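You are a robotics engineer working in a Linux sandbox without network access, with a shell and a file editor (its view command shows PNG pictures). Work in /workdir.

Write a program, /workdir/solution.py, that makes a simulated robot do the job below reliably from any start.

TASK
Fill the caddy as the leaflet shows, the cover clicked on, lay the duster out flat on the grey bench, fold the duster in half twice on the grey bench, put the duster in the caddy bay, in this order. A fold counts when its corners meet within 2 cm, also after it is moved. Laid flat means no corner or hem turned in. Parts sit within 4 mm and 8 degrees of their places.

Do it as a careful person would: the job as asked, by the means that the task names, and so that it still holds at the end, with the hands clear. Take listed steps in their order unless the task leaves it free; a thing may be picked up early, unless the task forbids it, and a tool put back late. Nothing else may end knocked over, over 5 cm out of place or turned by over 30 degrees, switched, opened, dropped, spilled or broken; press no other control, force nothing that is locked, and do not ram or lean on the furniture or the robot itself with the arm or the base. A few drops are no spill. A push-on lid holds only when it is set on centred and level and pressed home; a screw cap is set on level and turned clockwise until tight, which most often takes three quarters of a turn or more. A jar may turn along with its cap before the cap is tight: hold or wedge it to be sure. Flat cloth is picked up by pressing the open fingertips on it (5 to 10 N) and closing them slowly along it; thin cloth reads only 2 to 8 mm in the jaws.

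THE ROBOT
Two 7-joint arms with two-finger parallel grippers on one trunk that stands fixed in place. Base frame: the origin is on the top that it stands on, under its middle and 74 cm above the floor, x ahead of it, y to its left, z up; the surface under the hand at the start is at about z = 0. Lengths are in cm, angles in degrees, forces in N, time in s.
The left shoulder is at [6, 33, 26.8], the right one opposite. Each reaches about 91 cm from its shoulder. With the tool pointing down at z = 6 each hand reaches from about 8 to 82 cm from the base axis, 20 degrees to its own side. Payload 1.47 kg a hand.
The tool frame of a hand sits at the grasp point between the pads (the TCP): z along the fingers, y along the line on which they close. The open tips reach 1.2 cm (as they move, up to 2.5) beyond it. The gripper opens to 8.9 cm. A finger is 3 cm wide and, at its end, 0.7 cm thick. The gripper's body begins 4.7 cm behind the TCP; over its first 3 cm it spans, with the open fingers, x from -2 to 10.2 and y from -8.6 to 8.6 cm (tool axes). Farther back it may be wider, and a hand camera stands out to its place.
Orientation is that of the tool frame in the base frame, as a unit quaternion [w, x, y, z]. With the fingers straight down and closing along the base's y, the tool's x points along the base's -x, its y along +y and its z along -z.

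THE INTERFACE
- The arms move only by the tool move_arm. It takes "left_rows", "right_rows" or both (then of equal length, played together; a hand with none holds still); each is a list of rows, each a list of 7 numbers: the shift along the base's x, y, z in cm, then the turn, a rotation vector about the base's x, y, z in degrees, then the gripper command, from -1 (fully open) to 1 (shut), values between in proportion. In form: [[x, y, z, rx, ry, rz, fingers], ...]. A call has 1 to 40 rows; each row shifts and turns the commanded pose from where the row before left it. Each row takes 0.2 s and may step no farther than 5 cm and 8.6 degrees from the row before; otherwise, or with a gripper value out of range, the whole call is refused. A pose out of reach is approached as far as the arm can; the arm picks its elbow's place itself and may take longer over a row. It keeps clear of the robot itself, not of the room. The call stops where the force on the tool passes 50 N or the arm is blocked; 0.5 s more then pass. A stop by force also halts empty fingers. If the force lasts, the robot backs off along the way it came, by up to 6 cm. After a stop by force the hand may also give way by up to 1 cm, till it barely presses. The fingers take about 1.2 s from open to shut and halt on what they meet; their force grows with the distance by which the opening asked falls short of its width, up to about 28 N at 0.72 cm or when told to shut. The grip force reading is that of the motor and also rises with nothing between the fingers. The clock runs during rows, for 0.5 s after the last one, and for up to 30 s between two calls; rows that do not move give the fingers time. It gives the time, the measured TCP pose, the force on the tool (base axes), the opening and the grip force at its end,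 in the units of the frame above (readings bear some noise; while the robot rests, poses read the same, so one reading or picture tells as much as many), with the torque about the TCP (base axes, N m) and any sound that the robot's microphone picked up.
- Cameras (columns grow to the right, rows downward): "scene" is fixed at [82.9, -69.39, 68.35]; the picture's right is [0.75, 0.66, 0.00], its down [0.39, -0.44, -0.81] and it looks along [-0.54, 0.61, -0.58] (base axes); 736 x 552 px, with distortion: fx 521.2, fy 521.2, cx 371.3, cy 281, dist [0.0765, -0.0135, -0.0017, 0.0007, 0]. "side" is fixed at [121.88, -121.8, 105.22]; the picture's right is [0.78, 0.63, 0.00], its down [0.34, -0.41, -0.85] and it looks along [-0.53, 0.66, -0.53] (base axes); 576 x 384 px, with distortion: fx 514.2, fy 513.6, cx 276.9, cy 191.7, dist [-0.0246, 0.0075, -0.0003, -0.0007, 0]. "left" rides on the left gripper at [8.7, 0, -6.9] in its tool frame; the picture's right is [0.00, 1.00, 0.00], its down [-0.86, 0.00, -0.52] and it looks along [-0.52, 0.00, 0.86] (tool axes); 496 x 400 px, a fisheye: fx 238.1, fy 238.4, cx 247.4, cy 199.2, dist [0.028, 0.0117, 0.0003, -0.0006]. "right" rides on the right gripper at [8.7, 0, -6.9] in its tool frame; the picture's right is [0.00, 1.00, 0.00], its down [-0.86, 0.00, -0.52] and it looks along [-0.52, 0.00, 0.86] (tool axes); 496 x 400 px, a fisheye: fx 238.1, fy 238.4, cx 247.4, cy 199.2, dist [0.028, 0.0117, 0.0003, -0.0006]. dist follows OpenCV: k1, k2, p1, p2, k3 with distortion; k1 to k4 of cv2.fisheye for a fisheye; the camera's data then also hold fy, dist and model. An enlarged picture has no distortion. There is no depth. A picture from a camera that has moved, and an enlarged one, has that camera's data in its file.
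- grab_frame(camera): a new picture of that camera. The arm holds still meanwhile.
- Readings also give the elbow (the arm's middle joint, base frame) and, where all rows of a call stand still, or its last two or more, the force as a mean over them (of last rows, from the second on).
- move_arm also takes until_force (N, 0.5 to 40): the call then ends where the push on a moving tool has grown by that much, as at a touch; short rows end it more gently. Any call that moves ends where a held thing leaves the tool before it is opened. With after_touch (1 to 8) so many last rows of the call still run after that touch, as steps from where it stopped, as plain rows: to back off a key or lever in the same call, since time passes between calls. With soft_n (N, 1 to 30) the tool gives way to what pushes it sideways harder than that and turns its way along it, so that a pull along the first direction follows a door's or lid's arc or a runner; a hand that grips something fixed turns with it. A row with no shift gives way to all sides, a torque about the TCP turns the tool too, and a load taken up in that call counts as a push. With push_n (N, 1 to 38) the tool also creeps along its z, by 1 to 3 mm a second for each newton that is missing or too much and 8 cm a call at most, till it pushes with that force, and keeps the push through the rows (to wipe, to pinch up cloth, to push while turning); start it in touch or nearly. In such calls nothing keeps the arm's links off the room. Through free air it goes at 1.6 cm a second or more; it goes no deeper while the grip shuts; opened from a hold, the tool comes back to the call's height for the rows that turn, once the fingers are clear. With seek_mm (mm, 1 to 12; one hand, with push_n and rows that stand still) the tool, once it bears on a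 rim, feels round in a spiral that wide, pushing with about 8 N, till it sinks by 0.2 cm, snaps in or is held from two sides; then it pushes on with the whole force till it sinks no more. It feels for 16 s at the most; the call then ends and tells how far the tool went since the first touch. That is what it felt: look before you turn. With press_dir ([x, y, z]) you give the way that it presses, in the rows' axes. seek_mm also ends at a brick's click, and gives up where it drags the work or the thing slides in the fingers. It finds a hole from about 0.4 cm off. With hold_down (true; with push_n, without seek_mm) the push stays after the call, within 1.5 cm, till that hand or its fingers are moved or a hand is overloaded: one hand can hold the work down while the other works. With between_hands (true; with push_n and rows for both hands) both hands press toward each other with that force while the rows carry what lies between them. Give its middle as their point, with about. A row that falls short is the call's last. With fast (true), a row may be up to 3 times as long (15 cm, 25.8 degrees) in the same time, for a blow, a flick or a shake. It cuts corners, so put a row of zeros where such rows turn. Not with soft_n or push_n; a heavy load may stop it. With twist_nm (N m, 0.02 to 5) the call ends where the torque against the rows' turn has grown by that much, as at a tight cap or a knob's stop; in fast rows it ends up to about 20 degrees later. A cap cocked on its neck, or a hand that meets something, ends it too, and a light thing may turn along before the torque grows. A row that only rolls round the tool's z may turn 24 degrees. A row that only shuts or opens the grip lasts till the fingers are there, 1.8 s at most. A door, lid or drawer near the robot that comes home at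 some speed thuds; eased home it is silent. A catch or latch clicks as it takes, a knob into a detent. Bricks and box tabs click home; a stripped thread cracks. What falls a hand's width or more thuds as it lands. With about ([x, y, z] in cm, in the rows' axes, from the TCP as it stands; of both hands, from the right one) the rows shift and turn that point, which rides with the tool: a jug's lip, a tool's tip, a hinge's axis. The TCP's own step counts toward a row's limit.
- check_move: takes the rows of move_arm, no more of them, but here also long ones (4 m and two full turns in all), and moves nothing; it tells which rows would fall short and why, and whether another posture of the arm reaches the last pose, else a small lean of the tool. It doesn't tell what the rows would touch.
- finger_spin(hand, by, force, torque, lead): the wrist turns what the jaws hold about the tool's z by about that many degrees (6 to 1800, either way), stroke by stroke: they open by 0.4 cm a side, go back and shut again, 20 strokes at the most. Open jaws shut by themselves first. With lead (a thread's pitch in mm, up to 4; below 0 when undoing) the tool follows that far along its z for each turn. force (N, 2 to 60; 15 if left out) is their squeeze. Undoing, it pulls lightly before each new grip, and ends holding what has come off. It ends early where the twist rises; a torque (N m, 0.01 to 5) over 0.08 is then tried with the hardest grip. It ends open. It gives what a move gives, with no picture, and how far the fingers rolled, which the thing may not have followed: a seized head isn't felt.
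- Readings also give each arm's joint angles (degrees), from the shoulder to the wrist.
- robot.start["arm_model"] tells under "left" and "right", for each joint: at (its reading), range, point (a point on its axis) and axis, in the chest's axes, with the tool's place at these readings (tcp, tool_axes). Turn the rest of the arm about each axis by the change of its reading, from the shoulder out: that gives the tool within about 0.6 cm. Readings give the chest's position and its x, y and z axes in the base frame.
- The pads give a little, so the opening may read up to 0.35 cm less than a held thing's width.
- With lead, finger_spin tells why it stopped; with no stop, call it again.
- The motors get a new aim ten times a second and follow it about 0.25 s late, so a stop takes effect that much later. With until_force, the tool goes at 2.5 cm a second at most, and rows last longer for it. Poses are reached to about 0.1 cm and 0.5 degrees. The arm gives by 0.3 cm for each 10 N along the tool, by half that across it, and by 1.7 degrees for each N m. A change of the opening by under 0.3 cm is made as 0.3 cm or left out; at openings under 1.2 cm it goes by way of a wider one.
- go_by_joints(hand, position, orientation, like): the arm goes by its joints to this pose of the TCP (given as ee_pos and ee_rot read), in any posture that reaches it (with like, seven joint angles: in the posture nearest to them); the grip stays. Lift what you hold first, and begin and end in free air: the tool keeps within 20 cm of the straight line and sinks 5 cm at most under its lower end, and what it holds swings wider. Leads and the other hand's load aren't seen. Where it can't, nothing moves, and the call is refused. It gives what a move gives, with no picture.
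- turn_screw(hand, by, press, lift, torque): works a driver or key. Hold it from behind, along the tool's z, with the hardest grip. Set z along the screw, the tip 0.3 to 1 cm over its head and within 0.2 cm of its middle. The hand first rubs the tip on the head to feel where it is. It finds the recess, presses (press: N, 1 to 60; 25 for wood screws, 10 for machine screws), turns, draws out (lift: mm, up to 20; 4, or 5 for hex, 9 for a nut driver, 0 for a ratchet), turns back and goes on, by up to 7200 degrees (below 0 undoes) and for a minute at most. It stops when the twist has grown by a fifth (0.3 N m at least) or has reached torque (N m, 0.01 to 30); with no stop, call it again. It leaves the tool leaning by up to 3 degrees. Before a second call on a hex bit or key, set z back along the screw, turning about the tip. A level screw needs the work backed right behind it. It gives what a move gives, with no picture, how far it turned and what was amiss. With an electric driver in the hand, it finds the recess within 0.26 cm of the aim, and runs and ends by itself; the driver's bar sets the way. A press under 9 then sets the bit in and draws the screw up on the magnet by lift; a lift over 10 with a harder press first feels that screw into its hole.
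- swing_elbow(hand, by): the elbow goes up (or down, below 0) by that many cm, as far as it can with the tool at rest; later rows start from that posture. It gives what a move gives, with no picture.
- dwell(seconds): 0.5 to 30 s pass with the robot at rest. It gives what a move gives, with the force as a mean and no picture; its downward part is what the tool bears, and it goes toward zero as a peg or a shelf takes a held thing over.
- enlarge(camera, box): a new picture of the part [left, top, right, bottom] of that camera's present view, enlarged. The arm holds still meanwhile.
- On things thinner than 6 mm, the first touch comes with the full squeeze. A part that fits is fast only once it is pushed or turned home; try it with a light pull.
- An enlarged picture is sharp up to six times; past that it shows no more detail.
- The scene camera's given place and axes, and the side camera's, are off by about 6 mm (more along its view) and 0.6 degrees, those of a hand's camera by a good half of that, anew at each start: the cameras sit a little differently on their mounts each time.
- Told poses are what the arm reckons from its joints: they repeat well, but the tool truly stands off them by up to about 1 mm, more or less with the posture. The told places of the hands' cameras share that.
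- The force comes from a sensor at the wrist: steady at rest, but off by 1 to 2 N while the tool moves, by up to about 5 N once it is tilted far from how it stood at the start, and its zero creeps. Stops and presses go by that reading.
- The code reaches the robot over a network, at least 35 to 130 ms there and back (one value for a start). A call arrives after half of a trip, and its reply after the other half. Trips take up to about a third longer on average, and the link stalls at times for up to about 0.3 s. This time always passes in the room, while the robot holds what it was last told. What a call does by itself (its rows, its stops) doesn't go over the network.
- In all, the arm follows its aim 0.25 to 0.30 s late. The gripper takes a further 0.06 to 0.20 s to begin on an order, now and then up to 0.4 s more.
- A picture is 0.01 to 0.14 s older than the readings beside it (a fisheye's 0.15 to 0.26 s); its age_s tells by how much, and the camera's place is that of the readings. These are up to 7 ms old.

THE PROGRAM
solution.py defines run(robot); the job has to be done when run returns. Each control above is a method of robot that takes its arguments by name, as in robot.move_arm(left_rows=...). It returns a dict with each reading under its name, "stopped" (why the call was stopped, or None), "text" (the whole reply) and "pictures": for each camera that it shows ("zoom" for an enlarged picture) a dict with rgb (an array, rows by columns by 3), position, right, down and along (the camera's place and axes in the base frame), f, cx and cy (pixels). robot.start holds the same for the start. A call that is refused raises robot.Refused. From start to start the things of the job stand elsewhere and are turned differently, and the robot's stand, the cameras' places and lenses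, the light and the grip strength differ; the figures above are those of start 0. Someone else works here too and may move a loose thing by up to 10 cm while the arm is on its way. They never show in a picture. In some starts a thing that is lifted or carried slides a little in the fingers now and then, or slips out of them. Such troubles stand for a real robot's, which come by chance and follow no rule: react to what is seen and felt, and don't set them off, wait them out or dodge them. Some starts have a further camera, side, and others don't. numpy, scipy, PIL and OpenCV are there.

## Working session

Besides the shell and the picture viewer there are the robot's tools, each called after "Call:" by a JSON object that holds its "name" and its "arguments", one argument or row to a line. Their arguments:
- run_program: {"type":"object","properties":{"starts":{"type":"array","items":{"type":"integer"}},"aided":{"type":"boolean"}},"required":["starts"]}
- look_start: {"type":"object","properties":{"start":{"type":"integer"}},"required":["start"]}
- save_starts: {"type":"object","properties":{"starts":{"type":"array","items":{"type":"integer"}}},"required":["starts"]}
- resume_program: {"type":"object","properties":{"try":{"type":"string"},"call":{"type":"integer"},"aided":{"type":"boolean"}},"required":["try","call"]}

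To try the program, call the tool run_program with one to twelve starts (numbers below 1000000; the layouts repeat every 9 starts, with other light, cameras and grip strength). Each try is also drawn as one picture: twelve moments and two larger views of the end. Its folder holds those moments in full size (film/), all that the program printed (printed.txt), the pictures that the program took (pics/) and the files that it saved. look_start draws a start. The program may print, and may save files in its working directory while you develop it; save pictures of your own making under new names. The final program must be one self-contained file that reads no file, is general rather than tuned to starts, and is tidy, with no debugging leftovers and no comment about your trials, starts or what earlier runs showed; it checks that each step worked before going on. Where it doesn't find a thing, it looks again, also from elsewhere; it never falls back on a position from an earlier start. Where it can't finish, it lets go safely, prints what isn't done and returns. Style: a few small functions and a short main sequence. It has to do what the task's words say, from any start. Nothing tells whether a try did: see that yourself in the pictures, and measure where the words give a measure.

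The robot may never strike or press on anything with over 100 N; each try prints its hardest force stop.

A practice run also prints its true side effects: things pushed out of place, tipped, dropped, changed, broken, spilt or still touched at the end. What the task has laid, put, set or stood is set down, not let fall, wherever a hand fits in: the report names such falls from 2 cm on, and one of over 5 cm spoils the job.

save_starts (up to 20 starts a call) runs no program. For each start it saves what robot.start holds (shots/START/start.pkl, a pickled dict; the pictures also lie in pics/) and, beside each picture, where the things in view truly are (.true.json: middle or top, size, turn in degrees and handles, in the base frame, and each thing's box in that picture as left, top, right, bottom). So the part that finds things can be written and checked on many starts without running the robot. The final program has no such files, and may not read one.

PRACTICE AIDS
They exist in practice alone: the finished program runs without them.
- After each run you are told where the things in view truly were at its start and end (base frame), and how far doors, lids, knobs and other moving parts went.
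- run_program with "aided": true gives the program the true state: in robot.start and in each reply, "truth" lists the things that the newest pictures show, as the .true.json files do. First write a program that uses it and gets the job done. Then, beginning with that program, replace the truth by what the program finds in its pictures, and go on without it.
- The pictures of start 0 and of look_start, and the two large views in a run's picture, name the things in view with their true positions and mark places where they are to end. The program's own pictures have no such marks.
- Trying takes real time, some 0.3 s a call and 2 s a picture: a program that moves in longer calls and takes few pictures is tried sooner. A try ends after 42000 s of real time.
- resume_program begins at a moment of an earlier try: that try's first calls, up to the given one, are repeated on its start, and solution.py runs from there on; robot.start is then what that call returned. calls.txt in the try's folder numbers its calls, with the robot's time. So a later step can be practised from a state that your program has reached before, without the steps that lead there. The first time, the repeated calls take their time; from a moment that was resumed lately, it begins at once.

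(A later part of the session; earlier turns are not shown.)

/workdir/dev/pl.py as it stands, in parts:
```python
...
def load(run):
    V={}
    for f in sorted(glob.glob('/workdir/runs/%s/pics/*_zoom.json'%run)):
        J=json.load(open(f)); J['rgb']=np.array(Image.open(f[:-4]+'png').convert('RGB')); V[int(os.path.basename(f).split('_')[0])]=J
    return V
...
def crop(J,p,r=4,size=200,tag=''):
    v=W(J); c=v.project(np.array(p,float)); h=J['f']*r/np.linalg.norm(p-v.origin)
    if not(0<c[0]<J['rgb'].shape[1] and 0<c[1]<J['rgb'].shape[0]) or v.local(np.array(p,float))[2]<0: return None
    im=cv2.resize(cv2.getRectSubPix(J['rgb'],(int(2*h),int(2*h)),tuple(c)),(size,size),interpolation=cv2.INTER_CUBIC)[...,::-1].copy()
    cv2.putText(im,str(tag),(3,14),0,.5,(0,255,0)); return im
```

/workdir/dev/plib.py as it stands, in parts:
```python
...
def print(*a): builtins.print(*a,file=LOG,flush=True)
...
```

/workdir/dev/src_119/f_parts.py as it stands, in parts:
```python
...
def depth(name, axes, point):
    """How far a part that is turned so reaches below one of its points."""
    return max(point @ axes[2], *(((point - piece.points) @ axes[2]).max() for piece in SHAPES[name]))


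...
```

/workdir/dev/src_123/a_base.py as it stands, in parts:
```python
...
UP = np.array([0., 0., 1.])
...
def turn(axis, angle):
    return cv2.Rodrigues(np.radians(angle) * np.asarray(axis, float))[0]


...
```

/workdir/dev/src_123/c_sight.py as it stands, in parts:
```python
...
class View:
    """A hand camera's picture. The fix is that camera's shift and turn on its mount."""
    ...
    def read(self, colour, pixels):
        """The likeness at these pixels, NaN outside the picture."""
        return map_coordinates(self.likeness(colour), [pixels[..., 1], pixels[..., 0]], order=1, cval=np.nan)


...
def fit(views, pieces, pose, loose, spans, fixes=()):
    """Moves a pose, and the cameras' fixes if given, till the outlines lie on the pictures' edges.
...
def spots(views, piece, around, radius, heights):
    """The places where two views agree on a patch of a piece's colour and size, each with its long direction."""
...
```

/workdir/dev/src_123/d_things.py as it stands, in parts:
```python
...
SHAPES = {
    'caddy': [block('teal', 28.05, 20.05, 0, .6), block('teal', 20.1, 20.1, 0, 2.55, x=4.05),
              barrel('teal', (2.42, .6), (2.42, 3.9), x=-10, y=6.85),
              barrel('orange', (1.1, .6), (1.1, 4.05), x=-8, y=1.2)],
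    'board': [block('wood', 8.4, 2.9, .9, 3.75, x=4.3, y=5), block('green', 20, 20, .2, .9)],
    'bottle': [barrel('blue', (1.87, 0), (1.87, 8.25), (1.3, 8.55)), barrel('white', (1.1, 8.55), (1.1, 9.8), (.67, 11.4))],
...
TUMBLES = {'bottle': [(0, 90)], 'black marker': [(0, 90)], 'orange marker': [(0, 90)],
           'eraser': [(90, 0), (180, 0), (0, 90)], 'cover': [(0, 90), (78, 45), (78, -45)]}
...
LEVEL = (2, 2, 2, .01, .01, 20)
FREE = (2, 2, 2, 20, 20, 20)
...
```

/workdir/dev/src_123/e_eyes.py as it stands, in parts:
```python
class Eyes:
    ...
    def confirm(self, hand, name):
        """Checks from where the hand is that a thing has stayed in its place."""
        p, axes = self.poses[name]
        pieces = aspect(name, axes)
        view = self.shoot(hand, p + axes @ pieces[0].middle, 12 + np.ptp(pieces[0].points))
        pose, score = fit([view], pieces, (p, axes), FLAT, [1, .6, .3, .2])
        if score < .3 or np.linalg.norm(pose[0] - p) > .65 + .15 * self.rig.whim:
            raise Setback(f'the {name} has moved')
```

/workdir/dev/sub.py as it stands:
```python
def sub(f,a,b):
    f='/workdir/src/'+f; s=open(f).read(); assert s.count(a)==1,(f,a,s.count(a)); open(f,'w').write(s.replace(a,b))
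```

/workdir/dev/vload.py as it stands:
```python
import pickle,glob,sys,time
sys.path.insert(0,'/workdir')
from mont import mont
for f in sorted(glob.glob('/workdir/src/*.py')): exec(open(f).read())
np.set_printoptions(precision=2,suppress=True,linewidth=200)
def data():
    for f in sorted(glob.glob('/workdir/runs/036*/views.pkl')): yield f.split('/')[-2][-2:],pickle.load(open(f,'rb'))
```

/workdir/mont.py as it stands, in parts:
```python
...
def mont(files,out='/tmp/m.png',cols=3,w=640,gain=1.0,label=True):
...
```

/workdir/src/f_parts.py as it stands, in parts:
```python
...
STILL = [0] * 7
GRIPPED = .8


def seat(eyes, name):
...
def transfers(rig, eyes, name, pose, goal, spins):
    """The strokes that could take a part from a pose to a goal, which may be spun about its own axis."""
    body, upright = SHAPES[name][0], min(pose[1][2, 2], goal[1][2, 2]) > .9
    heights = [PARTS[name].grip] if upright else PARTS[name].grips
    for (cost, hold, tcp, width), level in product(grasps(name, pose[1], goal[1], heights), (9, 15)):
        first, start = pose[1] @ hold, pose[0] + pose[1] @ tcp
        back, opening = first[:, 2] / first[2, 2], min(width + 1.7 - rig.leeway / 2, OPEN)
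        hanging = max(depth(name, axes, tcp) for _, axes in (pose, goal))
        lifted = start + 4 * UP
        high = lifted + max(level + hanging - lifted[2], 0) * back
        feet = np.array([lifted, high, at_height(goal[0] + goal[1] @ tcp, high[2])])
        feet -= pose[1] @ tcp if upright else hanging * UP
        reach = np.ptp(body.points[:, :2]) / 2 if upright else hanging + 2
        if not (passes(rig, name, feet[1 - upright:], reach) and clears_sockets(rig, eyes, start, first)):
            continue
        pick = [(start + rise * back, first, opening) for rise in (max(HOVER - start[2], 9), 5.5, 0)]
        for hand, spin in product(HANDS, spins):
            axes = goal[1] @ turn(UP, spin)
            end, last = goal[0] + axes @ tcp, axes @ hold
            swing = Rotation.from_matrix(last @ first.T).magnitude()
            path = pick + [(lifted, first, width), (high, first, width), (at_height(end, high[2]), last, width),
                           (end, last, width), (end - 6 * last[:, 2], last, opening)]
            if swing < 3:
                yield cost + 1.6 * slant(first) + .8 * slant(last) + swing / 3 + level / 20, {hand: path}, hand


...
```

Call:
{"name": "run_program", "arguments": {
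  "starts": [45,46,47,48,49,53],
  "aided": true
}}

```text
start 45: the program ran to its end; ended at 1120 s after 514 calls; force stops 0; side effects: none; picture: runs/125_start45/film.png
truly, at the start (base frame, cm): pump bottle middle [33.5, -36.5, 6.6], turned 111.0 degrees; slim black marker middle [29.2, -25.3, 6.9], turned 111.0 degrees; slim orange marker middle [31.2, -30.4, 6.9], turned 111.0 degrees; red eraser middle [39.7, -24.6, 2.5], turned 111.0 degrees; pump cover middle [43.2, -33.9, 2.6], turned 111.0 degrees; duster middle [27.4, 2.8, 2.0], its own corners [[36.1, 7.5, 0.3], [35.7, -2.5, 0.4], [17.6, -3.1, 0.3], [26.1, 14.9, 0.6]], 29% lying open; grey bench top [12.6, -2.0, 0.0], turned -90.0 degrees; caddy bay top [37.6, 39.0, 0.6], turned 90.0 degrees; small parts board middle [36.4, -30.1, 1.9], turned 111.0 degrees; cleaning caddy middle [37.6, 35.0, 2.0], turned 90.0 degrees
truly, at the end (base frame, cm): pump bottle middle [23.8, 37.9, 6.3], turned 120.0 degrees; slim black marker middle [29.8, 36.6, 6.2], turned -91.0 degrees; slim orange marker middle [28.9, 40.9, 6.2], turned 98.0 degrees; red eraser middle [36.0, 40.2, 2.2], turned 12.0 degrees; pump cover middle [23.8, 37.9, 10.8], turned 121.0 degrees; duster middle [27.3, 2.8, 1.9], its own corners [[39.0, 5.6, 0.3], [35.7, -2.6, 0.4], [17.7, -3.3, 0.3], [26.1, 15.1, 0.4]], 31% lying open; grey bench top [12.6, -2.0, 0.0], turned -90.0 degrees; caddy bay top [27.7, 52.9, 0.6], turned 101.0 degrees; cleaning caddy middle [28.5, 48.9, 2.0], turned 101.0 degrees; board eraser middle [68.0, 64.6, 25.9], turned 0.0 degrees
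Setback (cover): it slipped out of the fingers
Setback (black marker): the caddy has moved
Setback (black marker): the black marker does not go in
Setback (black marker): the fingers met something above the black marker
Setback (black marker): the fingers met something above the black marker
Setback (black marker): the black marker needs another grip
Setback (black marker): the black marker does not go in
Setback (black marker): the black marker is not in the fingers
Setback (black marker): the black marker does not go in
OK

start 46: the program ran to its end; ended at 371 s after 194 calls; force stops 0; side effects: none; picture: runs/125_start46/film.png
truly, at the start (base frame, cm): pump bottle middle [30.6, -30.1, 6.6], turned 98.0 degrees; slim black marker middle [28.9, -18.2, 6.9], turned 98.0 degrees; slim orange marker middle [29.7, -23.7, 6.9], turned 98.0 degrees; red eraser middle [39.3, -19.8, 2.5], turned 98.0 degrees; pump cover middle [40.6, -29.8, 2.6], turned 98.0 degrees; duster middle [27.4, 2.8, 2.0], its own corners [[36.1, 7.5, 0.3], [35.7, -2.5, 0.4], [17.6, -3.1, 0.3], [26.1, 14.9, 0.6]], 29% lying open; grey bench top [12.6, -2.0, 0.0], turned -90.0 degrees; caddy bay top [37.6, 39.0, 0.6], turned 90.0 degrees; small parts board middle [34.8, -24.5, 1.9], turned 98.0 degrees; cleaning caddy middle [37.6, 35.0, 2.0], turned 90.0 degrees
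truly, at the end (base frame, cm): pump bottle middle [30.9, 25.1, 6.3], turned 96.0 degrees; slim black marker middle [36.5, 22.9, 6.2], turned 102.0 degrees; slim orange marker middle [36.5, 27.2, 6.2], turned 112.0 degrees; red eraser middle [43.3, 25.2, 2.2], turned 0.0 degrees; pump cover middle [30.9, 25.1, 10.8], turned 104.0 degrees; duster middle [27.4, 2.8, 2.0], its own corners [[36.1, 7.5, 0.3], [35.7, -2.5, 0.4], [17.6, -3.1, 0.3], [26.1, 14.9, 0.6]], 29% lying open; grey bench top [12.6, -2.0, 0.0], turned -90.0 degrees; caddy bay top [37.7, 39.1, 0.6], turned 90.0 degrees; cleaning caddy middle [37.7, 35.1, 2.0], turned 90.0 degrees
OK

start 47: the program ran to its end; ended at 1167 s after 534 calls; force stops 0; side effects: none; picture: runs/125_start47/film.png
truly, at the start (base frame, cm): pump bottle middle [6.8, -17.0, 6.6], turned 52.0 degrees; slim black marker middle [14.2, -7.5, 6.9], turned 52.0 degrees; slim orange marker middle [10.8, -11.9, 6.9], turned 52.0 degrees; red eraser middle [20.2, -16.1, 2.5], turned 52.0 degrees; pump cover middle [14.0, -23.9, 2.6], turned 52.0 degrees; duster middle [28.4, 10.9, 2.0], its own corners [[37.9, 8.1, 0.3], [30.5, 1.3, 0.4], [17.4, 13.6, 0.3], [36.1, 20.4, 0.6]], 29% lying open; grey bench top [14.6, 18.0, 0.0], turned -135.0 degrees; caddy bay top [61.2, 29.3, 0.6], turned 45.0 degrees; cleaning caddy middle [58.4, 26.5, 2.0], turned 45.0 degrees; small parts board middle [13.8, -16.1, 1.9], turned 52.0 degrees
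truly, at the end (base frame, cm): 
tumbling (90, 0)
Setback (eraser): the eraser needs another grip
Setback (eraser): it slipped out of the fingers
Setback (eraser): the eraser has moved
Setback (eraser): the eraser has moved
Setback (eraser): the eraser has moved
Setback (eraser): the eraser has moved
Setback (eraser): the eraser has moved
Setback (eraser): the eraser has moved
Setback (eraser): the eraser has moved
FAILED eraser

start 48: the program ran to its end; ended at 534 s after 253 calls; force stops 0; side effects: none; picture: runs/125_start48/film.png
truly, at the start (base frame, cm): pump bottle middle [8.9, -11.6, 6.6], turned 19.0 degrees; slim black marker middle [20.2, -7.6, 6.9], turned 19.0 degrees; slim orange marker middle [15.0, -9.5, 6.9], turned 19.0 degrees; red eraser middle [20.7, -18.1, 2.5], turned 19.0 degrees; pump cover middle [11.2, -21.4, 2.6], turned 19.0 degrees; duster middle [28.5, 10.9, 2.0], its own corners [[37.9, 8.1, 0.3], [30.5, 1.3, 0.4], [17.4, 13.6, 0.3], [36.1, 20.4, 0.6]], 29% lying open; grey bench top [14.6, 18.0, 0.0], turned -135.0 degrees; caddy bay top [61.2, 29.3, 0.6], turned 45.0 degrees; cleaning caddy middle [58.4, 26.4, 2.0], turned 45.0 degrees; small parts board middle [15.2, -14.7, 1.9], turned 19.0 degrees
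truly, at the end (base frame, cm): pump bottle middle [46.4, 23.8, 6.3], turned 24.0 degrees; slim black marker middle [48.7, 18.2, 6.2], turned -55.0 degrees; slim orange marker middle [51.7, 21.2, 6.2], turned 14.0 degrees; red eraser middle [55.2, 15.0, 2.2], turned -45.0 degrees; pump cover middle [46.4, 23.8, 10.8], turned 12.0 degrees; duster middle [28.5, 10.9, 2.0], its own corners [[37.9, 8.1, 0.3], [30.5, 1.3, 0.4], [17.4, 13.6, 0.3], [36.1, 20.4, 0.6]], 29% lying open; grey bench top [14.6, 18.0, 0.0], turned -135.0 degrees; caddy bay top [61.1, 28.8, 0.6], turned 45.0 degrees; cleaning caddy middle [58.3, 26.0, 2.0], turned 45.0 degrees
tumbling (-90, 0)
Setback (eraser): the eraser needs another grip
Setback (eraser): the eraser needs another grip
Setback (eraser): it slipped out of the fingers
OK

start 49: the program ran to its end; ended at 377 s after 194 calls; force stops 0; side effects: none; picture: runs/125_start49/film.png
truly, at the start (base frame, cm): pump bottle middle [30.5, -35.4, 6.6], turned 86.0 degrees; slim black marker middle [31.3, -23.5, 6.9], turned 86.0 degrees; slim orange marker middle [30.9, -28.9, 6.9], turned 86.0 degrees; red eraser middle [41.1, -27.1, 2.5], turned 86.0 degrees; pump cover middle [40.4, -37.1, 2.6], turned 86.0 degrees; duster middle [27.4, 2.8, 2.0], its own corners [[36.1, 7.5, 0.3], [35.7, -2.5, 0.4], [17.6, -3.1, 0.3], [26.1, 14.9, 0.6]], 29% lying open; grey bench top [12.6, -2.0, 0.0], turned -90.0 degrees; caddy bay top [37.6, 39.0, 0.6], turned 90.0 degrees; small parts board middle [35.8, -30.8, 1.9], turned 86.0 degrees; cleaning caddy middle [37.6, 35.0, 2.0], turned 90.0 degrees
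truly, at the end (base frame, cm): pump bottle middle [30.5, 25.4, 6.3], turned 130.0 degrees; slim black marker middle [36.1, 23.1, 6.2], turned 102.0 degrees; slim orange marker middle [36.1, 27.4, 6.2], turned 77.0 degrees; red eraser middle [42.9, 25.3, 2.2], turned -1.0 degrees; pump cover middle [30.5, 25.4, 10.8], turned 102.0 degrees; duster middle [27.4, 2.8, 2.0], its own corners [[36.1, 7.5, 0.3], [35.7, -2.5, 0.4], [17.6, -3.1, 0.3], [26.1, 14.9, 0.6]], 29% lying open; grey bench top [12.6, -2.0, 0.0], turned -90.0 degrees; caddy bay top [37.4, 39.3, 0.6], turned 89.0 degrees; cleaning caddy middle [37.4, 35.3, 2.0], turned 89.0 degrees
OK

start 53: the program ran to its end; ended at 621 s after 293 calls; force stops 0; side effects: none; picture: runs/125_start53/film.png
truly, at the start (base frame, cm): pump bottle middle [30.0, -21.3, 6.6], turned 84.0 degrees; slim black marker middle [31.3, -9.4, 6.9], turned 84.0 degrees; slim orange marker middle [30.7, -14.8, 6.9], turned 84.0 degrees; red eraser middle [40.9, -13.4, 2.5], turned 84.0 degrees; pump cover middle [39.8, -23.4, 2.6], turned 84.0 degrees; duster middle [27.4, 12.8, 2.0], its own corners [[36.1, 17.5, 0.3], [35.7, 7.5, 0.4], [17.6, 6.9, 0.3], [26.1, 24.9, 0.6]], 29% lying open; grey bench top [12.6, 8.0, 0.0], turned -90.0 degrees; caddy bay top [37.6, 49.0, 0.6], turned 90.0 degrees; small parts board middle [35.5, -16.9, 1.9], turned 84.0 degrees; cleaning caddy middle [37.6, 45.0, 2.0], turned 90.0 degrees
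truly, at the end (base frame, cm): pump bottle middle [31.5, 34.9, 6.3], turned 64.0 degrees; slim black marker middle [37.1, 32.6, 6.2], turned 13.0 degrees; slim orange marker middle [37.1, 36.9, 6.2], turned 128.0 degrees; red eraser middle [43.9, 34.6, 3.0], turned -179.0 degrees; pump cover middle [31.5, 34.9, 10.8], turned 77.0 degrees; duster middle [27.4, 12.8, 2.0], its own corners [[36.1, 17.5, 0.3], [35.7, 7.5, 0.4], [17.6, 6.9, 0.3], [26.1, 24.9, 0.6]], 29% lying open; grey bench top [12.6, 8.0, 0.0], turned -90.0 degrees; caddy bay top [38.1, 48.9, 0.6], turned 91.0 degrees; board eraser middle [68.0, 74.6, 25.9], turned 0.0 degrees; cleaning caddy middle [38.2, 44.9, 2.0], turned 91.0 degrees
tumbling (90, 0)
Setback (eraser): the eraser needs another grip
Setback (eraser): the eraser is not in its seat
Setback (eraser): no safe way to take the eraser
Setback (eraser): no safe way to take the eraser
Setback (eraser): the eraser has moved
Setback (eraser): no safe way to take the eraser
Setback (eraser): no safe way to take the eraser
Setback (eraser): no safe way to take the eraser
Setback (eraser): no safe way to take the eraser
FAILED eraser
```

```bash
cd /workdir; awk '/PRINT Setback \(cover/,0' runs/125_start45/log.txt | grep -v "find orange\|find eraser\|chose" | cut -c1-210 | sed -n 12,90p
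```

```text
[244 #132] fit 2 ['cover'] [-0.01 -0.02 -0.07] 0.78
[249 #136] fit 1 ['caddy'] [ 0.    0.06 -0.  ] 0.74
[250 #139]   move_arm {'push_n': 10, 'press_dir': [0, 0, -1]} r [30.78 25.21 15.04] F[-0.1 -1.3 10.4] w0.0 
[253 #140]   move_arm {'push_n': 18, 'press_dir': [0, 0, -1]} r [30.82 25.29 14.97] F[-1.  -3.9 18. ] w0.0  heard: snap
[267 #148] fit 2 ['caddy'] [-0.04  0.09 -0.  ] 0.65
[267 #148] fit 2 ['cover'] [ 0.16 -0.12 -0.03] 0.84
[275 #151] fit 1 ['black marker'] [-0.27 -0.31  0.  ] 0.43
[276 #153] fit 1 ['black marker'] [-0.18 -0.25 -0.  ] 0.57
[276 #154]   move_arm {'until_force': 5} l [ 29.17 -25.11  10.19] F[-0.5  0.  -0.2] w3.08 
[286 #159] fit 1 ['caddy'] [-0.09  2.39  0.  ] 0.20
[293 #163]   move_arm {'until_force': 4} l [ 29.15 -25.3   15.01] F[-1.   0.1  0.1] w1.37 stopped in row 3 (left hand): the force on the tool changed 
[294 #164]   move_arm {'until_force': 6} l [ 29.22 -25.2   15.01] F[-0.7  0.3  0. ] w1.37 stopped in row 3 (left hand): the force on the tool changed 
[295 #164] PRINT Setback (black marker): the caddy has moved
[295 #165]   move_arm {'until_force': 4} l [ 29.09 -25.19  15.01] F[-0.7  0.2  0.9] w1.37 stopped in row 2 (left hand): the force on the tool changed 
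[322 #180] fit 2 ['caddy'] [-0.1   1.84  0.  ] 0.66
[322 #180] fit 2 ['black marker'] [-0.44 -0.   -0.15] 0.17
[341 #189] find black marker [ 48.75 -31.13   0.38] yaw 104 up 0.00 0.61
[356 #195] fit 1 ['black marker'] [-0.36 -0.31 -0.  ] 0.63
[358 #197] fit 1 ['black marker'] [-0.2  -0.34 -0.  ] 0.69
[358 #198]   move_arm {'until_force': 5} r [ 46.55 -19.75   2.92] F[ 0.  -0.9  0.9] w3.12 stopped in row 14 (right hand): the force on the tool change
[370 #204]   move_arm {'until_force': 4} r [37.61 23.4  15.83] F[0.2 0.5 1.6] w1.29 stopped in row 30 (right hand): the force on the tool change
[377 #205]   move_arm {'until_force': 6} r [37.72 23.38 15.83] F[0.3 0.3 1.9] w1.29 stopped in row 3 (right hand): the force on the tool changed
[378 #206]   move_arm {'push_n': 10, 'seek_mm': 5, 'press_dir': [0, 0, -1]} r [37.7  23.89 15.55] F[-0.4 -0.8  7.9] w1.33  the right tool went since the first touch: [-0.02, 0.49, -0.27]
[397 #209]   move_arm {'until_force': 4} r [38.1  23.15 15.63] F[-0.1  0.1  1.8] w1.33 stopped in row 5 (right hand): the force on the tool changed
[399 #210]   move_arm {'until_force': 6} r [38.15 23.1  15.61] F[-0.1 -0.1  1.8] w1.33 stopped in row 3 (right hand): the force on the tool changed
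[400 #211]   move_arm {'push_n': 10, 'seek_mm': 5, 'press_dir': [0, 0, -1]} r [37.9  23.58 15.33] F[-0.4 -1.   8.6] w1.37  the right tool went since the first touch: [-0.31, 0.43, -0.25]
[419 #214]   move_arm {'until_force': 4} r [37.29 23.58 15.33] F[-0.4  0.   1.7] w1.29 stopped in row 5 (right hand): the force on the tool changed
[420 #215]   move_arm {'until_force': 6} r [37.34 23.54 15.32] F[-0.3 -0.1  1.5] w1.29 stopped in row 3 (right hand): the force on the tool changed
[421 #216]   move_arm {'push_n': 10, 'seek_mm': 5, 'press_dir': [0, 0, -1]} r [37.65 24.09 15.02] F[-2.2 -0.7  9. ] w1.33  the right tool went since the first touch: [0.29, 0.5, -0.29]
[448 #221]   move_arm {'until_force': 4} r [ 46.48 -19.69   3.05] F[ 0.  -0.9  0.4] w1.29 stopped in row 12 (right hand): the force on the tool change
[451 #221] PRINT Setback (black marker): the black marker does not go in
[451 #222]   move_arm {'until_force': 4} r [ 46.48 -19.68   3.07] F[ 0.  -0.9  0.3] w1.29 
[465 #230] fit 2 ['caddy'] [-0.05  0.02  0.  ] 0.65
[465 #230] fit 2 ['black marker'] [-0.12  0.61 -0.1 ] 0.22
[480 #237] find black marker [ 46.36 -19.54   0.66] yaw 98 up -0.00 0.67
[488 #240] fit 1 ['black marker'] [ 0.1  -0.13 -0.  ] 0.81
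[490 #242] fit 1 ['black marker'] [ 0.11 -0.13 -0.  ] 0.83
[490 #243]   move_arm {'until_force': 5} r [ 47.77 -27.58   6.09] F[0.1 0.1 1.3] w3.08 stopped in row 8 (right hand): the force on the tool changed
[492 #243] PRINT Setback (black marker): the fingers met something above the black marker
[504 #250] fit 2 ['caddy'] [ 0.   -0.04  0.  ] 0.80
[504 #250] fit 2 ['black marker'] [0.04 0.24 1.21] 0.30
[520 #257] find black marker [ 46.44 -19.5    0.71] yaw 94 up -0.00 0.78
[529 #260] fit 1 ['black marker'] [-0.02 -0.21 -0.  ] 0.82
[530 #262] fit 1 ['black marker'] [ 0.08 -0.31 -0.  ] 0.82
[530 #263]   move_arm {'until_force': 5} r [ 47.83 -27.54   6.07] F[ 0.6 -0.1  1.6] w3.12 stopped in row 8 (right hand): the force on the tool changed
[533 #263] PRINT Setback (black marker): the fingers met something above the black marker
[553 #274] fit 2 ['caddy'] [0.04 0.01 0.  ] 0.65
[553 #274] fit 2 ['black marker'] [-0.04  0.14 -1.  ] 0.20
[561 #280] find black marker [ 46.32 -19.49   0.46] yaw -176 up -0.00 0.72
[577 #285] fit 1 ['black marker'] [ 0.03 -0.03 -0.  ] 0.79
[579 #287] fit 1 ['black marker'] [ 0.07 -0.11 -0.  ] 0.80
[579 #288]   move_arm {'until_force': 5} l [ 47.01 -22.93   2.43] F[0.  2.3 2.1] w3.04 
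[590 #293]   move_arm {'until_force': 4} l [35.69 43.02 10.36] F[-0.9  0.3 -0.4] w1.33 stopped in row 5 (left hand): the force on the tool changed 
[592 #294]   move_arm {'until_force': 6} l [35.7  42.92  5.65] F[-0.7  0.1 -0.2] w1.25 stopped in row 14 (left hand): the force on the tool changed
[598 #296] PRINT Setback (black marker): the black marker needs another grip
[608 #302] fit 2 ['caddy'] [ 0.41  0.75 -0.  ] 0.01
[613 #306] find caddy [33.09 54.76 -0.  ] yaw -24 up 1.00 0.07
[621 #310] find caddy [30.73 51.37 -0.  ] yaw -2 up 1.00 0.10
[628 #314] find caddy [30.67 51.42 -0.  ] yaw -3 up 1.00 0.09
[640 #321] find caddy None None 0.00
[667 #331] find caddy [31.58 51.63  0.  ] yaw 110 up 1.00 0.79
[667 #331] fit 2 ['black marker'] [-0.29  0.23 -1.12] 0.29
[683 #338] find black marker [35.88 42.26  3.44] yaw 108 up -0.29 0.72
[694 #341] fit 1 ['black marker'] [-0.06  0.12 -0.  ] 0.85
[696 #343] fit 1 ['black marker'] [ 0.1  -0.08 -0.  ] 0.81
[696 #344]   move_arm {'until_force': 5} l [42.26 36.11  2.83] F[-1.4  0.2  1.8] w3.08 stopped in row 15 (left hand): the force on the tool changed
[709 #350]   move_arm {'until_force': 4} l [36.55 40.22 12.64] F[-0.8  0.5  1.8] w1.37 stopped in row 30 (left hand): the force on the tool changed
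[716 #351]   move_arm {'until_force': 6} l [36.6  40.24 12.63] F[-0.6  0.5  1.9] w1.37 stopped in row 2 (left hand): the force on the tool changed 
[717 #352]   move_arm {'push_n': 10, 'seek_mm': 5, 'press_dir': [0, 0, -1]} l [36.64 40.44 11.4 ] F[-1.2  0.1  1.3] w1.37 stopped in row 3 (left hand): it sank and bears again, or is the left tool went since th
[728 #355]   move_arm {'until_force': 4} l [36.14 40.17 12.61] F[0.1 0.  2.2] w1.37 stopped in row 3 (left hand): the force on the tool changed 
[729 #356]   move_arm {'until_force': 6} l [36.19 40.18 12.6 ] F[ 0.2 -0.3  1.7] w1.37 stopped in row 3 (left hand): the force on the tool changed 
[730 #357]   move_arm {'push_n': 10, 'seek_mm': 5, 'press_dir': [0, 0, -1]} l [36.62 40.16 11.47] F[-1.2 -0.4  1.8] w1.37 stopped in row 3 (left hand): it sank and bears again, or is the left tool went since th
[740 #360]   move_arm {'until_force': 4} l [36.99 40.45 12.64] F[-0.9  0.1  1.8] w1.37 stopped in row 3 (left hand): the force on the tool changed 
[742 #361]   move_arm {'until_force': 6} l [37.02 40.46 12.64] F[-0.5  0.3  2.2] w1.37 stopped in row 2 (left hand): the force on the tool changed 
[742 #362]   move_arm {'push_n': 10, 'seek_mm': 5, 'press_dir': [0, 0, -1]} l [36.53 40.45 12.32] F[ 0.   0.  10.7] w1.37  the left tool went since the first touch: [-0.53, -0.03, -0.31]
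[768 #367]   move_arm {'until_force': 4} l [42.31 36.17  3.51] F[-1.7 -0.2  0.2] w1.37 stopped in row 10 (left hand): the force on the tool changed
[771 #368]   move_arm {'until_force': 6} l [42.31 36.14  3.35] F[-1.3 -0.1  0.6] w1.37 stopped in row 3 (left hand): the force on the tool changed 
[772 #368] PRINT Setback (black marker): the black marker does not go in
[772 #369]   move_arm {'until_force': 4} l [42.3  36.12  3.24] F[-0.8 -0.5  1.4] w1.37 stopped in row 1 (left hand): the force on the tool changed 
```

```bash
cd /workdir && awk '/tumbling/,0' runs/125_start47/log.txt | grep -v "chose\|None None\|fit 2" | cut -c1-200 | head -50; echo; awk '/tumbling/,0' runs/125_start53/log.txt | grep -v "None None" | cut -c1-220 | head -50
```

```text
[269 #132] PRINT tumbling (90, 0)
[276 #136] fit 1 ['eraser'] [-0.04 -0.03  0.  ] 0.86
[278 #138] fit 1 ['eraser'] [-0.02 -0.05  0.  ] 0.81
[278 #139]   move_arm {'until_force': 5} r [ 21.72 -17.26   4.63] F[ 0.2 -0.3 -0.1] w8.6 
[291 #144]   move_arm {'until_force': 4} r [ 19.08 -17.35   4.72] F[-0.4 -0.1  0.6] w7.0 stopped in row 22 (right hand): the force on the tool change
[298 #146] PRINT Setback (eraser): the eraser needs another grip
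[337 #162] find eraser [ 15.8  -18.91   2.72] yaw 116 up 0.00 0.78
[347 #165] fit 1 ['eraser'] [ 0.04 -0.03 -0.  ] 0.80
[349 #167] fit 1 ['eraser'] [-0.12 -0.04 -0.  ] 0.90
[349 #168]   move_arm {'until_force': 5} l [ 19.32 -17.2    4.73] F[ 0.8 -0.3  0.2] w8.6 
[357 #172]   move_arm {} l [51.73 11.69 18.84] F[ 1.1 -0.1 -0.3] w1.84 stopped in row 18 (left hand): the held thing left the tool; heard: thud
[363 #173] PRINT Setback (eraser): it slipped out of the fingers
[383 #182] find eraser [38.32 13.93  3.03] yaw -92 up -1.00 0.72
[405 #187] fit 1 ['eraser'] [ 0.17  0.09 -0.  ] 0.31
[407 #189] fit 1 ['eraser'] [ 0.04 -0.05  0.  ] 0.25
[407 #189] PRINT Setback (eraser): the eraser has moved
[470 #220] find eraser [38.92 16.44  0.36] yaw -93 up 1.00 0.30
[484 #227] find eraser [38.46 14.12  3.04] yaw -92 up -1.00 0.56
[505 #231] fit 1 ['eraser'] [-0.03 -0.11 -0.  ] 0.32
[507 #233] fit 1 ['eraser'] [ 0.04 -0.24  0.  ] 0.23
[507 #233] PRINT Setback (eraser): the eraser has moved
[526 #244] find caddy [58.39 26.52  0.  ] yaw 45 up 1.00 0.64
[589 #273] find eraser [38.33 11.18  3.08] yaw -92 up -1.00 0.36
[616 #287] find eraser [40.16 11.66  4.81] yaw 0 up -1.00 0.20
[640 #298] find eraser [39.72 15.8   6.68] yaw 161 up -1.00 0.34
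[661 #308] find eraser [39.78 15.52  1.95] yaw -92 up -0.00 0.24
[737 #344] find eraser [38.77 14.36  4.08] yaw 91 up -0.99 0.60
[755 #349] fit 1 ['eraser'] [-0.28 -0.73  0.  ] 0.21
[755 #349] PRINT Setback (eraser): the eraser has moved
[783 #363] find eraser [38.78 13.32  4.03] yaw 89 up -1.00 0.28
[803 #371] find eraser [38.48 14.02  3.26] yaw 88 up -1.00 0.53
[826 #375] fit 1 ['eraser'] [-0.04 -0.08 -0.  ] 0.30
[828 #377] fit 1 ['eraser'] [ 0.02 -0.09  0.  ] 0.26
[828 #377] PRINT Setback (eraser): the eraser has moved
[847 #388] find eraser [38.32 11.29  3.2 ] yaw -91 up -1.00 0.35
[870 #400] find eraser [36.83 15.74  3.08] yaw 178 up -1.00 0.30
[943 #437] REFUSED go_by_joints {'hand': 'left', 'position': [21.5, -20.5, 30.9], 'orientation': [-0.0, 1.0, -0.3, -0.1], 'like': [70.9, 23.5, 0.0, 71.6, 6.5, 92.4, 40.7]} it found no way there; nothi
[970 #451] find eraser [36.95 13.89  1.89] yaw 90 up -0.00 0.81
[978 #454] fit 1 ['eraser'] [-0.    0.15  0.  ] 0.27
[978 #454] PRINT Setback (eraser): the eraser has moved
[1022 #474] find eraser [38.39 12.85  3.  ] yaw 87 up -1.00 0.39
[1072 #496] find eraser [38.38 13.88  3.37] yaw -92 up -1.00 0.50
[1094 #501] fit 1 ['eraser'] [ 0.05 -0.   -0.  ] 0.31
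[1096 #503] fit 1 ['eraser'] [ 0.08 -0.05  0.  ] 0.27
[1096 #503] PRINT Setback (eraser): the eraser has moved
[1122 #517] find eraser [39.05 15.84  3.91] yaw -3 up -1.00 0.21
[1152 #531] find eraser [38.33 14.2   3.56] yaw 170 up 0.00 0.76
[1167 #534] fit 1 ['eraser'] [ 0.46 -0.15  0.  ] 0.05
[1167 #534] PRINT Setback (eraser): the eraser has moved
[1167 #534] PRINT FAILED eraser

[329 #159] PRINT tumbling (90, 0)
[329 #159] chose 9.91 ['left'] room [2.25]
[336 #163] fit 1 ['eraser'] [-0.1  -0.12  0.  ] 0.76
[337 #165] fit 1 ['eraser'] [-0.19 -0.25  0.  ] 0.68
[337 #166]   move_arm {'until_force': 5} l [ 39.05 -13.2    4.83] F[-0.4 -0.8  0.1] w8.61 
[349 #171]   move_arm {'until_force': 4} l [ 40.86 -10.5    4.6 ] F[-0.4 -0.1  0.1] w6.99 stopped in row 23 (left hand): the force on the tool changed
[357 #173] PRINT Setback (eraser): the eraser needs another grip
[366 #179] fit 2 ['caddy'] [-0.23 -0.15 -0.  ] 0.58
[366 #179] fit 2 ['eraser'] [0. 0. 0.] 0.00
[381 #187] find eraser [ 40.64 -11.59   1.18] yaw 166 up 0.86 0.48
[381 #187] chose 8.79 ['left'] room [0.02]
[381 #187] chose 9.04 ['left'] room [0.42]
[390 #192] fit 1 ['eraser'] [-0.06  0.48  0.  ] 0.32
[392 #194] fit 1 ['eraser'] [-0.12  0.05  0.  ] 0.45
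[392 #195]   move_arm {'until_force': 5} l [ 40.86 -11.9    5.5 ] F[-0.1  0.3 -0.4] w8.61 
[404 #201]   move_arm {'until_force': 4} l [43.71 37.15  5.85] F[-1.7  0.   0.2] w7.05 stopped in row 39 (left hand): the force on the tool changed
[412 #202]   move_arm {'until_force': 6} l [43.7  37.14  5.81] F[-1.  -0.2 -0.6] w7.05 stopped in row 2 (left hand): the force on the tool changed 
[413 #203]   move_arm {'push_n': 10, 'seek_mm': 5, 'press_dir': [0, 0, -1]} l [43.79 37.15  4.75] F[-1.1 -0.1  0.1] w7.05 stopped in row 3 (left hand): it sank and bears again, or is the left tool went since the first to
[429 #211] fit 2 ['caddy'] [ 0.22 -0.06 -0.  ] 0.62
[429 #211] fit 2 ['eraser'] [-0.03  0.11 -0.59] 0.42
[429 #211] PRINT Setback (eraser): the eraser is not in its seat
[434 #215] fit 2 ['caddy'] [-0.1   0.06 -0.  ] 0.53
[440 #219] find caddy [38.05 44.97 -0.  ] yaw 91 up 1.00 0.55
[440 #219] fit 2 ['eraser'] [ 0.05  0.12 -0.55] 0.43
[461 #229] find eraser [43.89 33.33  3.63] yaw -179 up -0.46 0.55
[461 #229] PRINT Setback (eraser): no safe way to take the eraser
[475 #233] fit 2 ['caddy'] [ 0.2   0.06 -0.  ] 0.65
[475 #233] fit 2 ['eraser'] [-0.05  0.16 -0.67] 0.41
[482 #237] find eraser [43.57 33.27  3.56] yaw -179 up -0.47 0.49
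[482 #237] PRINT Setback (eraser): no safe way to take the eraser
[496 #241] fit 2 ['caddy'] [-0.08  0.01 -0.  ] 0.53
[502 #245] find caddy [38.11 45.   -0.  ] yaw 91 up 1.00 0.57
[502 #245] fit 2 ['eraser'] [ 0.12 -0.34  0.4 ] 0.44
[509 #249] find eraser [43.92 38.31  3.07] yaw 1 up -0.29 0.52
[509 #249] chose 10.19 ['left'] room [0.05]
[509 #249] chose 12.89 ['left'] room [0.47]
[509 #249] chose 13.15 ['left'] room [0.05]
[518 #252] fit 1 ['eraser'] [-0.16 -0.73  0.  ] 0.30
[518 #252] PRINT Setback (eraser): the eraser has moved
[528 #257] fit 2 ['caddy'] [0.12 0.04 0.  ] 0.72
[528 #257] fit 2 ['eraser'] [ 0.01 -0.25  0.15] 0.41
[552 #269] find eraser [43.93 33.43  3.2 ] yaw -180 up -0.26 0.63
[552 #269] PRINT Setback (eraser): no safe way to take the eraser
[568 #273] fit 2 ['caddy'] [-0.09 -0.02  0.  ] 0.66
[568 #273] fit 2 ['eraser'] [-0.06  0.15 -0.64] 0.43
[572 #277] find eraser [43.89 33.2   3.58] yaw -179 up -0.48 0.66
[572 #277] PRINT Setback (eraser): no safe way to take the eraser
[587 #281] fit 2 ['caddy'] [ 0.17 -0.   -0.  ] 0.70
[587 #281] fit 2 ['eraser'] [ 0.02 -0.2   0.07] 0.45
[593 #285] find eraser [43.79 36.91  2.01] yaw 0 up 0.35 0.85
```

```bash
cd /workdir; cat dev/pl.py; sed -n 288,304p runs/125_start45/calls.txt | cut -c1-220
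```

```text
# load the pictures of a plain run as Views: V[number]
exec(open('/workdir/dev/vload.py').read())
import json,os
from PIL import Image
def load(run):
    V={}
    for f in sorted(glob.glob('/workdir/runs/%s/pics/*_zoom.json'%run)):
        J=json.load(open(f)); J['rgb']=np.array(Image.open(f[:-4]+'png').convert('RGB')); V[int(os.path.basename(f).split('_')[0])]=J
    return V
def W(J): return View(J,'left',np.zeros(6))
def crop(J,p,r=4,size=200,tag=''):
    v=W(J); c=v.project(np.array(p,float)); h=J['f']*r/np.linalg.norm(p-v.origin)
    if not(0<c[0]<J['rgb'].shape[1] and 0<c[1]<J['rgb'].shape[0]) or v.local(np.array(p,float))[2]<0: return None
    im=cv2.resize(cv2.getRectSubPix(J['rgb'],(int(2*h),int(2*h)),tuple(c)),(size,size),interpolation=cv2.INTER_CUBIC)[...,::-1].copy()
    cv2.putText(im,str(tag),(3,14),0,.5,(0,255,0)); return im
288 581.5 s move_arm
289 582.9 s move_arm
290 583.9 s move_arm
291 585.2 s move_arm
292 590.4 s move_arm
293 592.0 s move_arm
294 595.4 s move_arm
295 596.6 s move_arm
296 597.6 s move_arm
297 599.0 s move_arm
298 602.7 s go_by_joints
299 604.5 s move_arm
300 604.5 s enlarge
301 608.0 s go_by_joints
302 608.0 s enlarge
303 609.6 s go_by_joints
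304 609.7 s enlarge
```

```bash
cd /workdir && python3 - <<'E'
exec(open('/workdir/dev/pl.py').read())
V=pickle.load(open('runs/125_start45/views.pkl','rb'))
ims=[]
for v in V:
    if 272<=v['n']<=332:
        c=[ (t['centre'],t.get('yaw',t.get('turn'))) for t in (v['truth'] or []) if isinstance(t,dict) and t['name']=='cleaning caddy']
        print(v['n'],v['hand'],c)
        if v['n'] in(274,300,302,304): ims.append(cv2.resize(v['pic']['rgb'],(300,300))[...,::-1])
V=pickle.load(open('runs/125_start47/views.pkl','rb'))
for v in V:
    if v['n'] in(180,182,187,189,227,344,451,531):
        im=crop(v['pic'],np.array([38.3,14,2]),5.5,300,v['n'])
        if im is not None: ims.append(im)
V=pickle.load(open('runs/125_start53/views.pkl','rb'))
for v in V:
    if 183<=v['n']<=194:
        im=crop(v['pic'],np.array([40.6,-12,2.5]),5.5,300,v['n'])
        if im is not None: ims.append(im)
mont(ims,cols=4,w=300)
E
```

```text
274 right [([37.4, 36.9, 2.0], 87.0)]
277 right []
280 right []
285 left []
287 left []
300 left [([31.4, 51.5, 2.0], 110.0)]
302 left [([31.4, 51.5, 2.0], 110.0)]
304 left [([31.4, 51.5, 2.0], 110.0)]
306 left [([31.4, 51.5, 2.0], 110.0)]
308 left [([31.4, 51.5, 2.0], 110.0)]
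310 left [([31.4, 51.5, 2.0], 110.0)]
312 left [([31.4, 51.5, 2.0], 110.0)]
314 left [([31.4, 51.5, 2.0], 110.0)]
316 left [([31.4, 51.5, 2.0], 110.0)]
321 right [([31.4, 51.5, 2.0], 110.0)]
326 left [([31.4, 51.5, 2.0], 110.0)]
331 right [([31.4, 51.5, 2.0], 110.0)]
```

View /tmp/m.png

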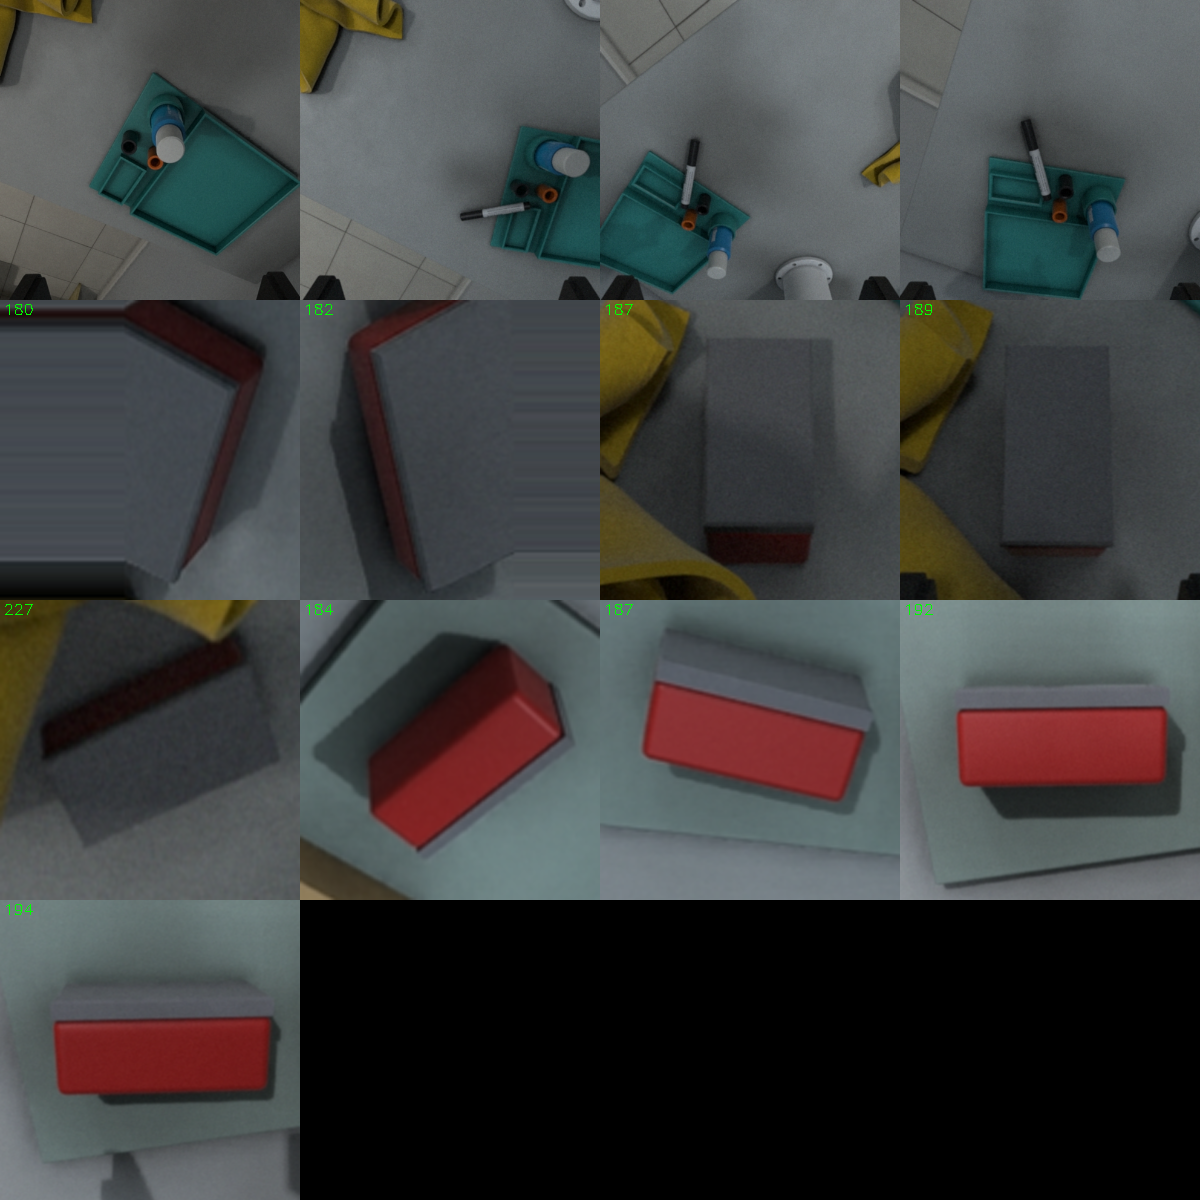

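```bash
cd /workdir && python3 - <<'E'
exec(open('dev/sub.py').read())
sub('f_parts.py',"if upright else hanging + 2\n","if upright else LONGEST\n")
sub('f_parts.py',"GRIPPED = .8\n","GRIPPED = .8\nLONGEST = 11.4\n")
sub('e_eyes.py',"if score < .3 or np","if score < 1.5 / (5 + self.rig.whim) or np")
E
./build.sh; cat dev/vload.py; cat > dev/er.py <<'E'
exec(open('/workdir/dev/pl.py').read())
def cands(views,name,around,radius):
    pieces=SHAPES[name]; spans=np.geomspace(max(np.ptp(piece.points) for piece in pieces)/4+.3,.2,7)
    for place,lw in islice(spots(views,pieces[0],around,radius,np.arange(.7,13)),5):
        print('spot',place,lw)
        for tumble,yaw,loose in product([(0,0)]+TUMBLES[name],(lw,lw+180),[LEVEL,FREE]):
            axes=turn(UP,yaw)@turn((*tumble,0),1)
            pose,score=fit(views,pieces,(place-axes@pieces[0].middle,axes),loose,spans)
            print('  ',tumble,'%.0f'%yaw,'F' if loose is FREE else 'L',pose[0]+pose[1]@(1.6*UP),'up %.2f'%pose[1][2,2],'%.2f'%score,'low %.1f'%(pose[0][2]-depth(name,pose[1],np.zeros(3))))
V={v['n']:v for v in pickle.load(open('runs/%s/views.pkl'%sys.argv[1],'rb'))}
vs=[V[int(n)] for n in sys.argv[2:4]]
t=[t for t in vs[0]['truth'] if isinstance(t,dict) and t['name']=='red eraser']; print(t)
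cands([View(v['pic'],v['hand'],v['fix']) for v in vs],'eraser',t[0]['centre'],17)
E
python3 dev/er.py 125_start53 184 187
```

```text
import pickle,glob,sys,time
sys.path.insert(0,'/workdir')
from mont import mont
for f in sorted(glob.glob('/workdir/src/*.py')): exec(open(f).read())
np.set_printoptions(precision=2,suppress=True,linewidth=200)
def data():
    for f in sorted(glob.glob('/workdir/runs/036*/views.pkl')): yield f.split('/')[-2][-2:],pickle.load(open(f,'rb'))
[{'name': 'red eraser', 'centre': [40.3, -12.8, 2.7], 'size': [7.0, 3.6, 3.2], 'yaw': 167.0, 'tilt': 90, 'foot_top_z': [0.9, 4.5]}]
spot [ 42.47 -12.76   2.7 ] 166.83910180776093
   (0, 0) 167 L [ 40.41 -12.69   2.38] up 1.00 0.45 low 0.8
   (0, 0) 167 F [ 40.44 -12.69   2.47] up 1.00 0.46 low 0.7
   (0, 0) 347 L [ 40.4  -12.69   2.38] up 1.00 0.45 low 0.8
   (0, 0) 347 F [ 40.46 -12.7    2.47] up 1.00 0.46 low 0.7
   (90, 0) 167 L [ 40.43 -12.78   2.75] up 0.00 0.77 low 1.0
   (90, 0) 167 F [ 40.44 -12.77   2.75] up 0.01 0.77 low 0.9
   (90, 0) 347 L [ 40.51 -11.56   1.43] up 0.00 0.32 low -0.3
   (90, 0) 347 F [ 40.81 -11.4    2.52] up -0.37 0.53 low 0.2
   (180, 0) 167 L [ 40.51 -12.7    3.1 ] up -1.00 0.29 low 1.5
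   (180, 0) 167 F [ 40.47 -12.7    2.85] up -0.98 0.32 low 0.9
   (180, 0) 347 L [ 40.52 -12.71   3.1 ] up -1.00 0.29 low 1.6
   (180, 0) 347 F [ 40.45 -12.69   2.85] up -0.98 0.32 low 0.9
   (0, 90) 167 L [ 43.08 -13.26   0.07] up -0.00 0.21 low -3.4
   (0, 90) 167 F [ 43.18 -13.44   0.09] up -0.05 0.21 low -3.5
   (0, 90) 347 L [ 42.17 -12.91   0.17] up -0.00 0.22 low -3.3
   (0, 90) 347 F [ 41.91 -13.14   0.19] up -0.11 0.22 low -3.6
spot [ 38.21 -11.34   3.7 ] 167.4317808989209
   (0, 0) 167 L [ 40.42 -12.7    2.37] up 1.00 0.46 low 0.8
   (0, 0) 167 F [ 40.51 -12.41   2.55] up 0.86 0.51 low 0.1
   (0, 0) 347 L [ 40.41 -12.7    2.37] up 1.00 0.45 low 0.8
   (0, 0) 347 F [ 40.5  -12.41   2.53] up 0.86 0.50 low 0.1
   (90, 0) 167 L [ 36.63 -11.9    2.75] up 0.00 0.29 low 1.0
   (90, 0) 167 F [ 36.63 -11.89   2.72] up 0.01 0.29 low 0.9
   (90, 0) 347 L [ 38.28 -11.03   1.38] up 0.00 0.22 low -0.4
   (90, 0) 347 F [ 37.7  -10.65   2.49] up -0.36 0.25 low 0.3
   (180, 0) 167 L [ 37.92 -10.86   4.56] up -1.00 0.18 low 3.0
   (180, 0) 167 F [ 37.49 -10.69   4.9 ] up -0.85 0.20 low 2.2
   (180, 0) 347 L [ 37.91 -10.87   4.55] up -1.00 0.19 low 3.0
   (180, 0) 347 F [ 37.49 -10.63   4.76] up -0.87 0.19 low 1.9
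   (0, 90) 167 L [ 38.63 -12.5    1.09] up 0.00 0.22 low -2.4
   (0, 90) 167 F [ 39.46 -12.31   1.26] up -0.28 0.22 low -2.7
   (0, 90) 347 L [ 39.22 -11.43   7.17] up 0.00 0.18 low 3.7
   (0, 90) 347 F [ 39.12 -12.23   6.64] up -0.03 0.21 low 2.8
```

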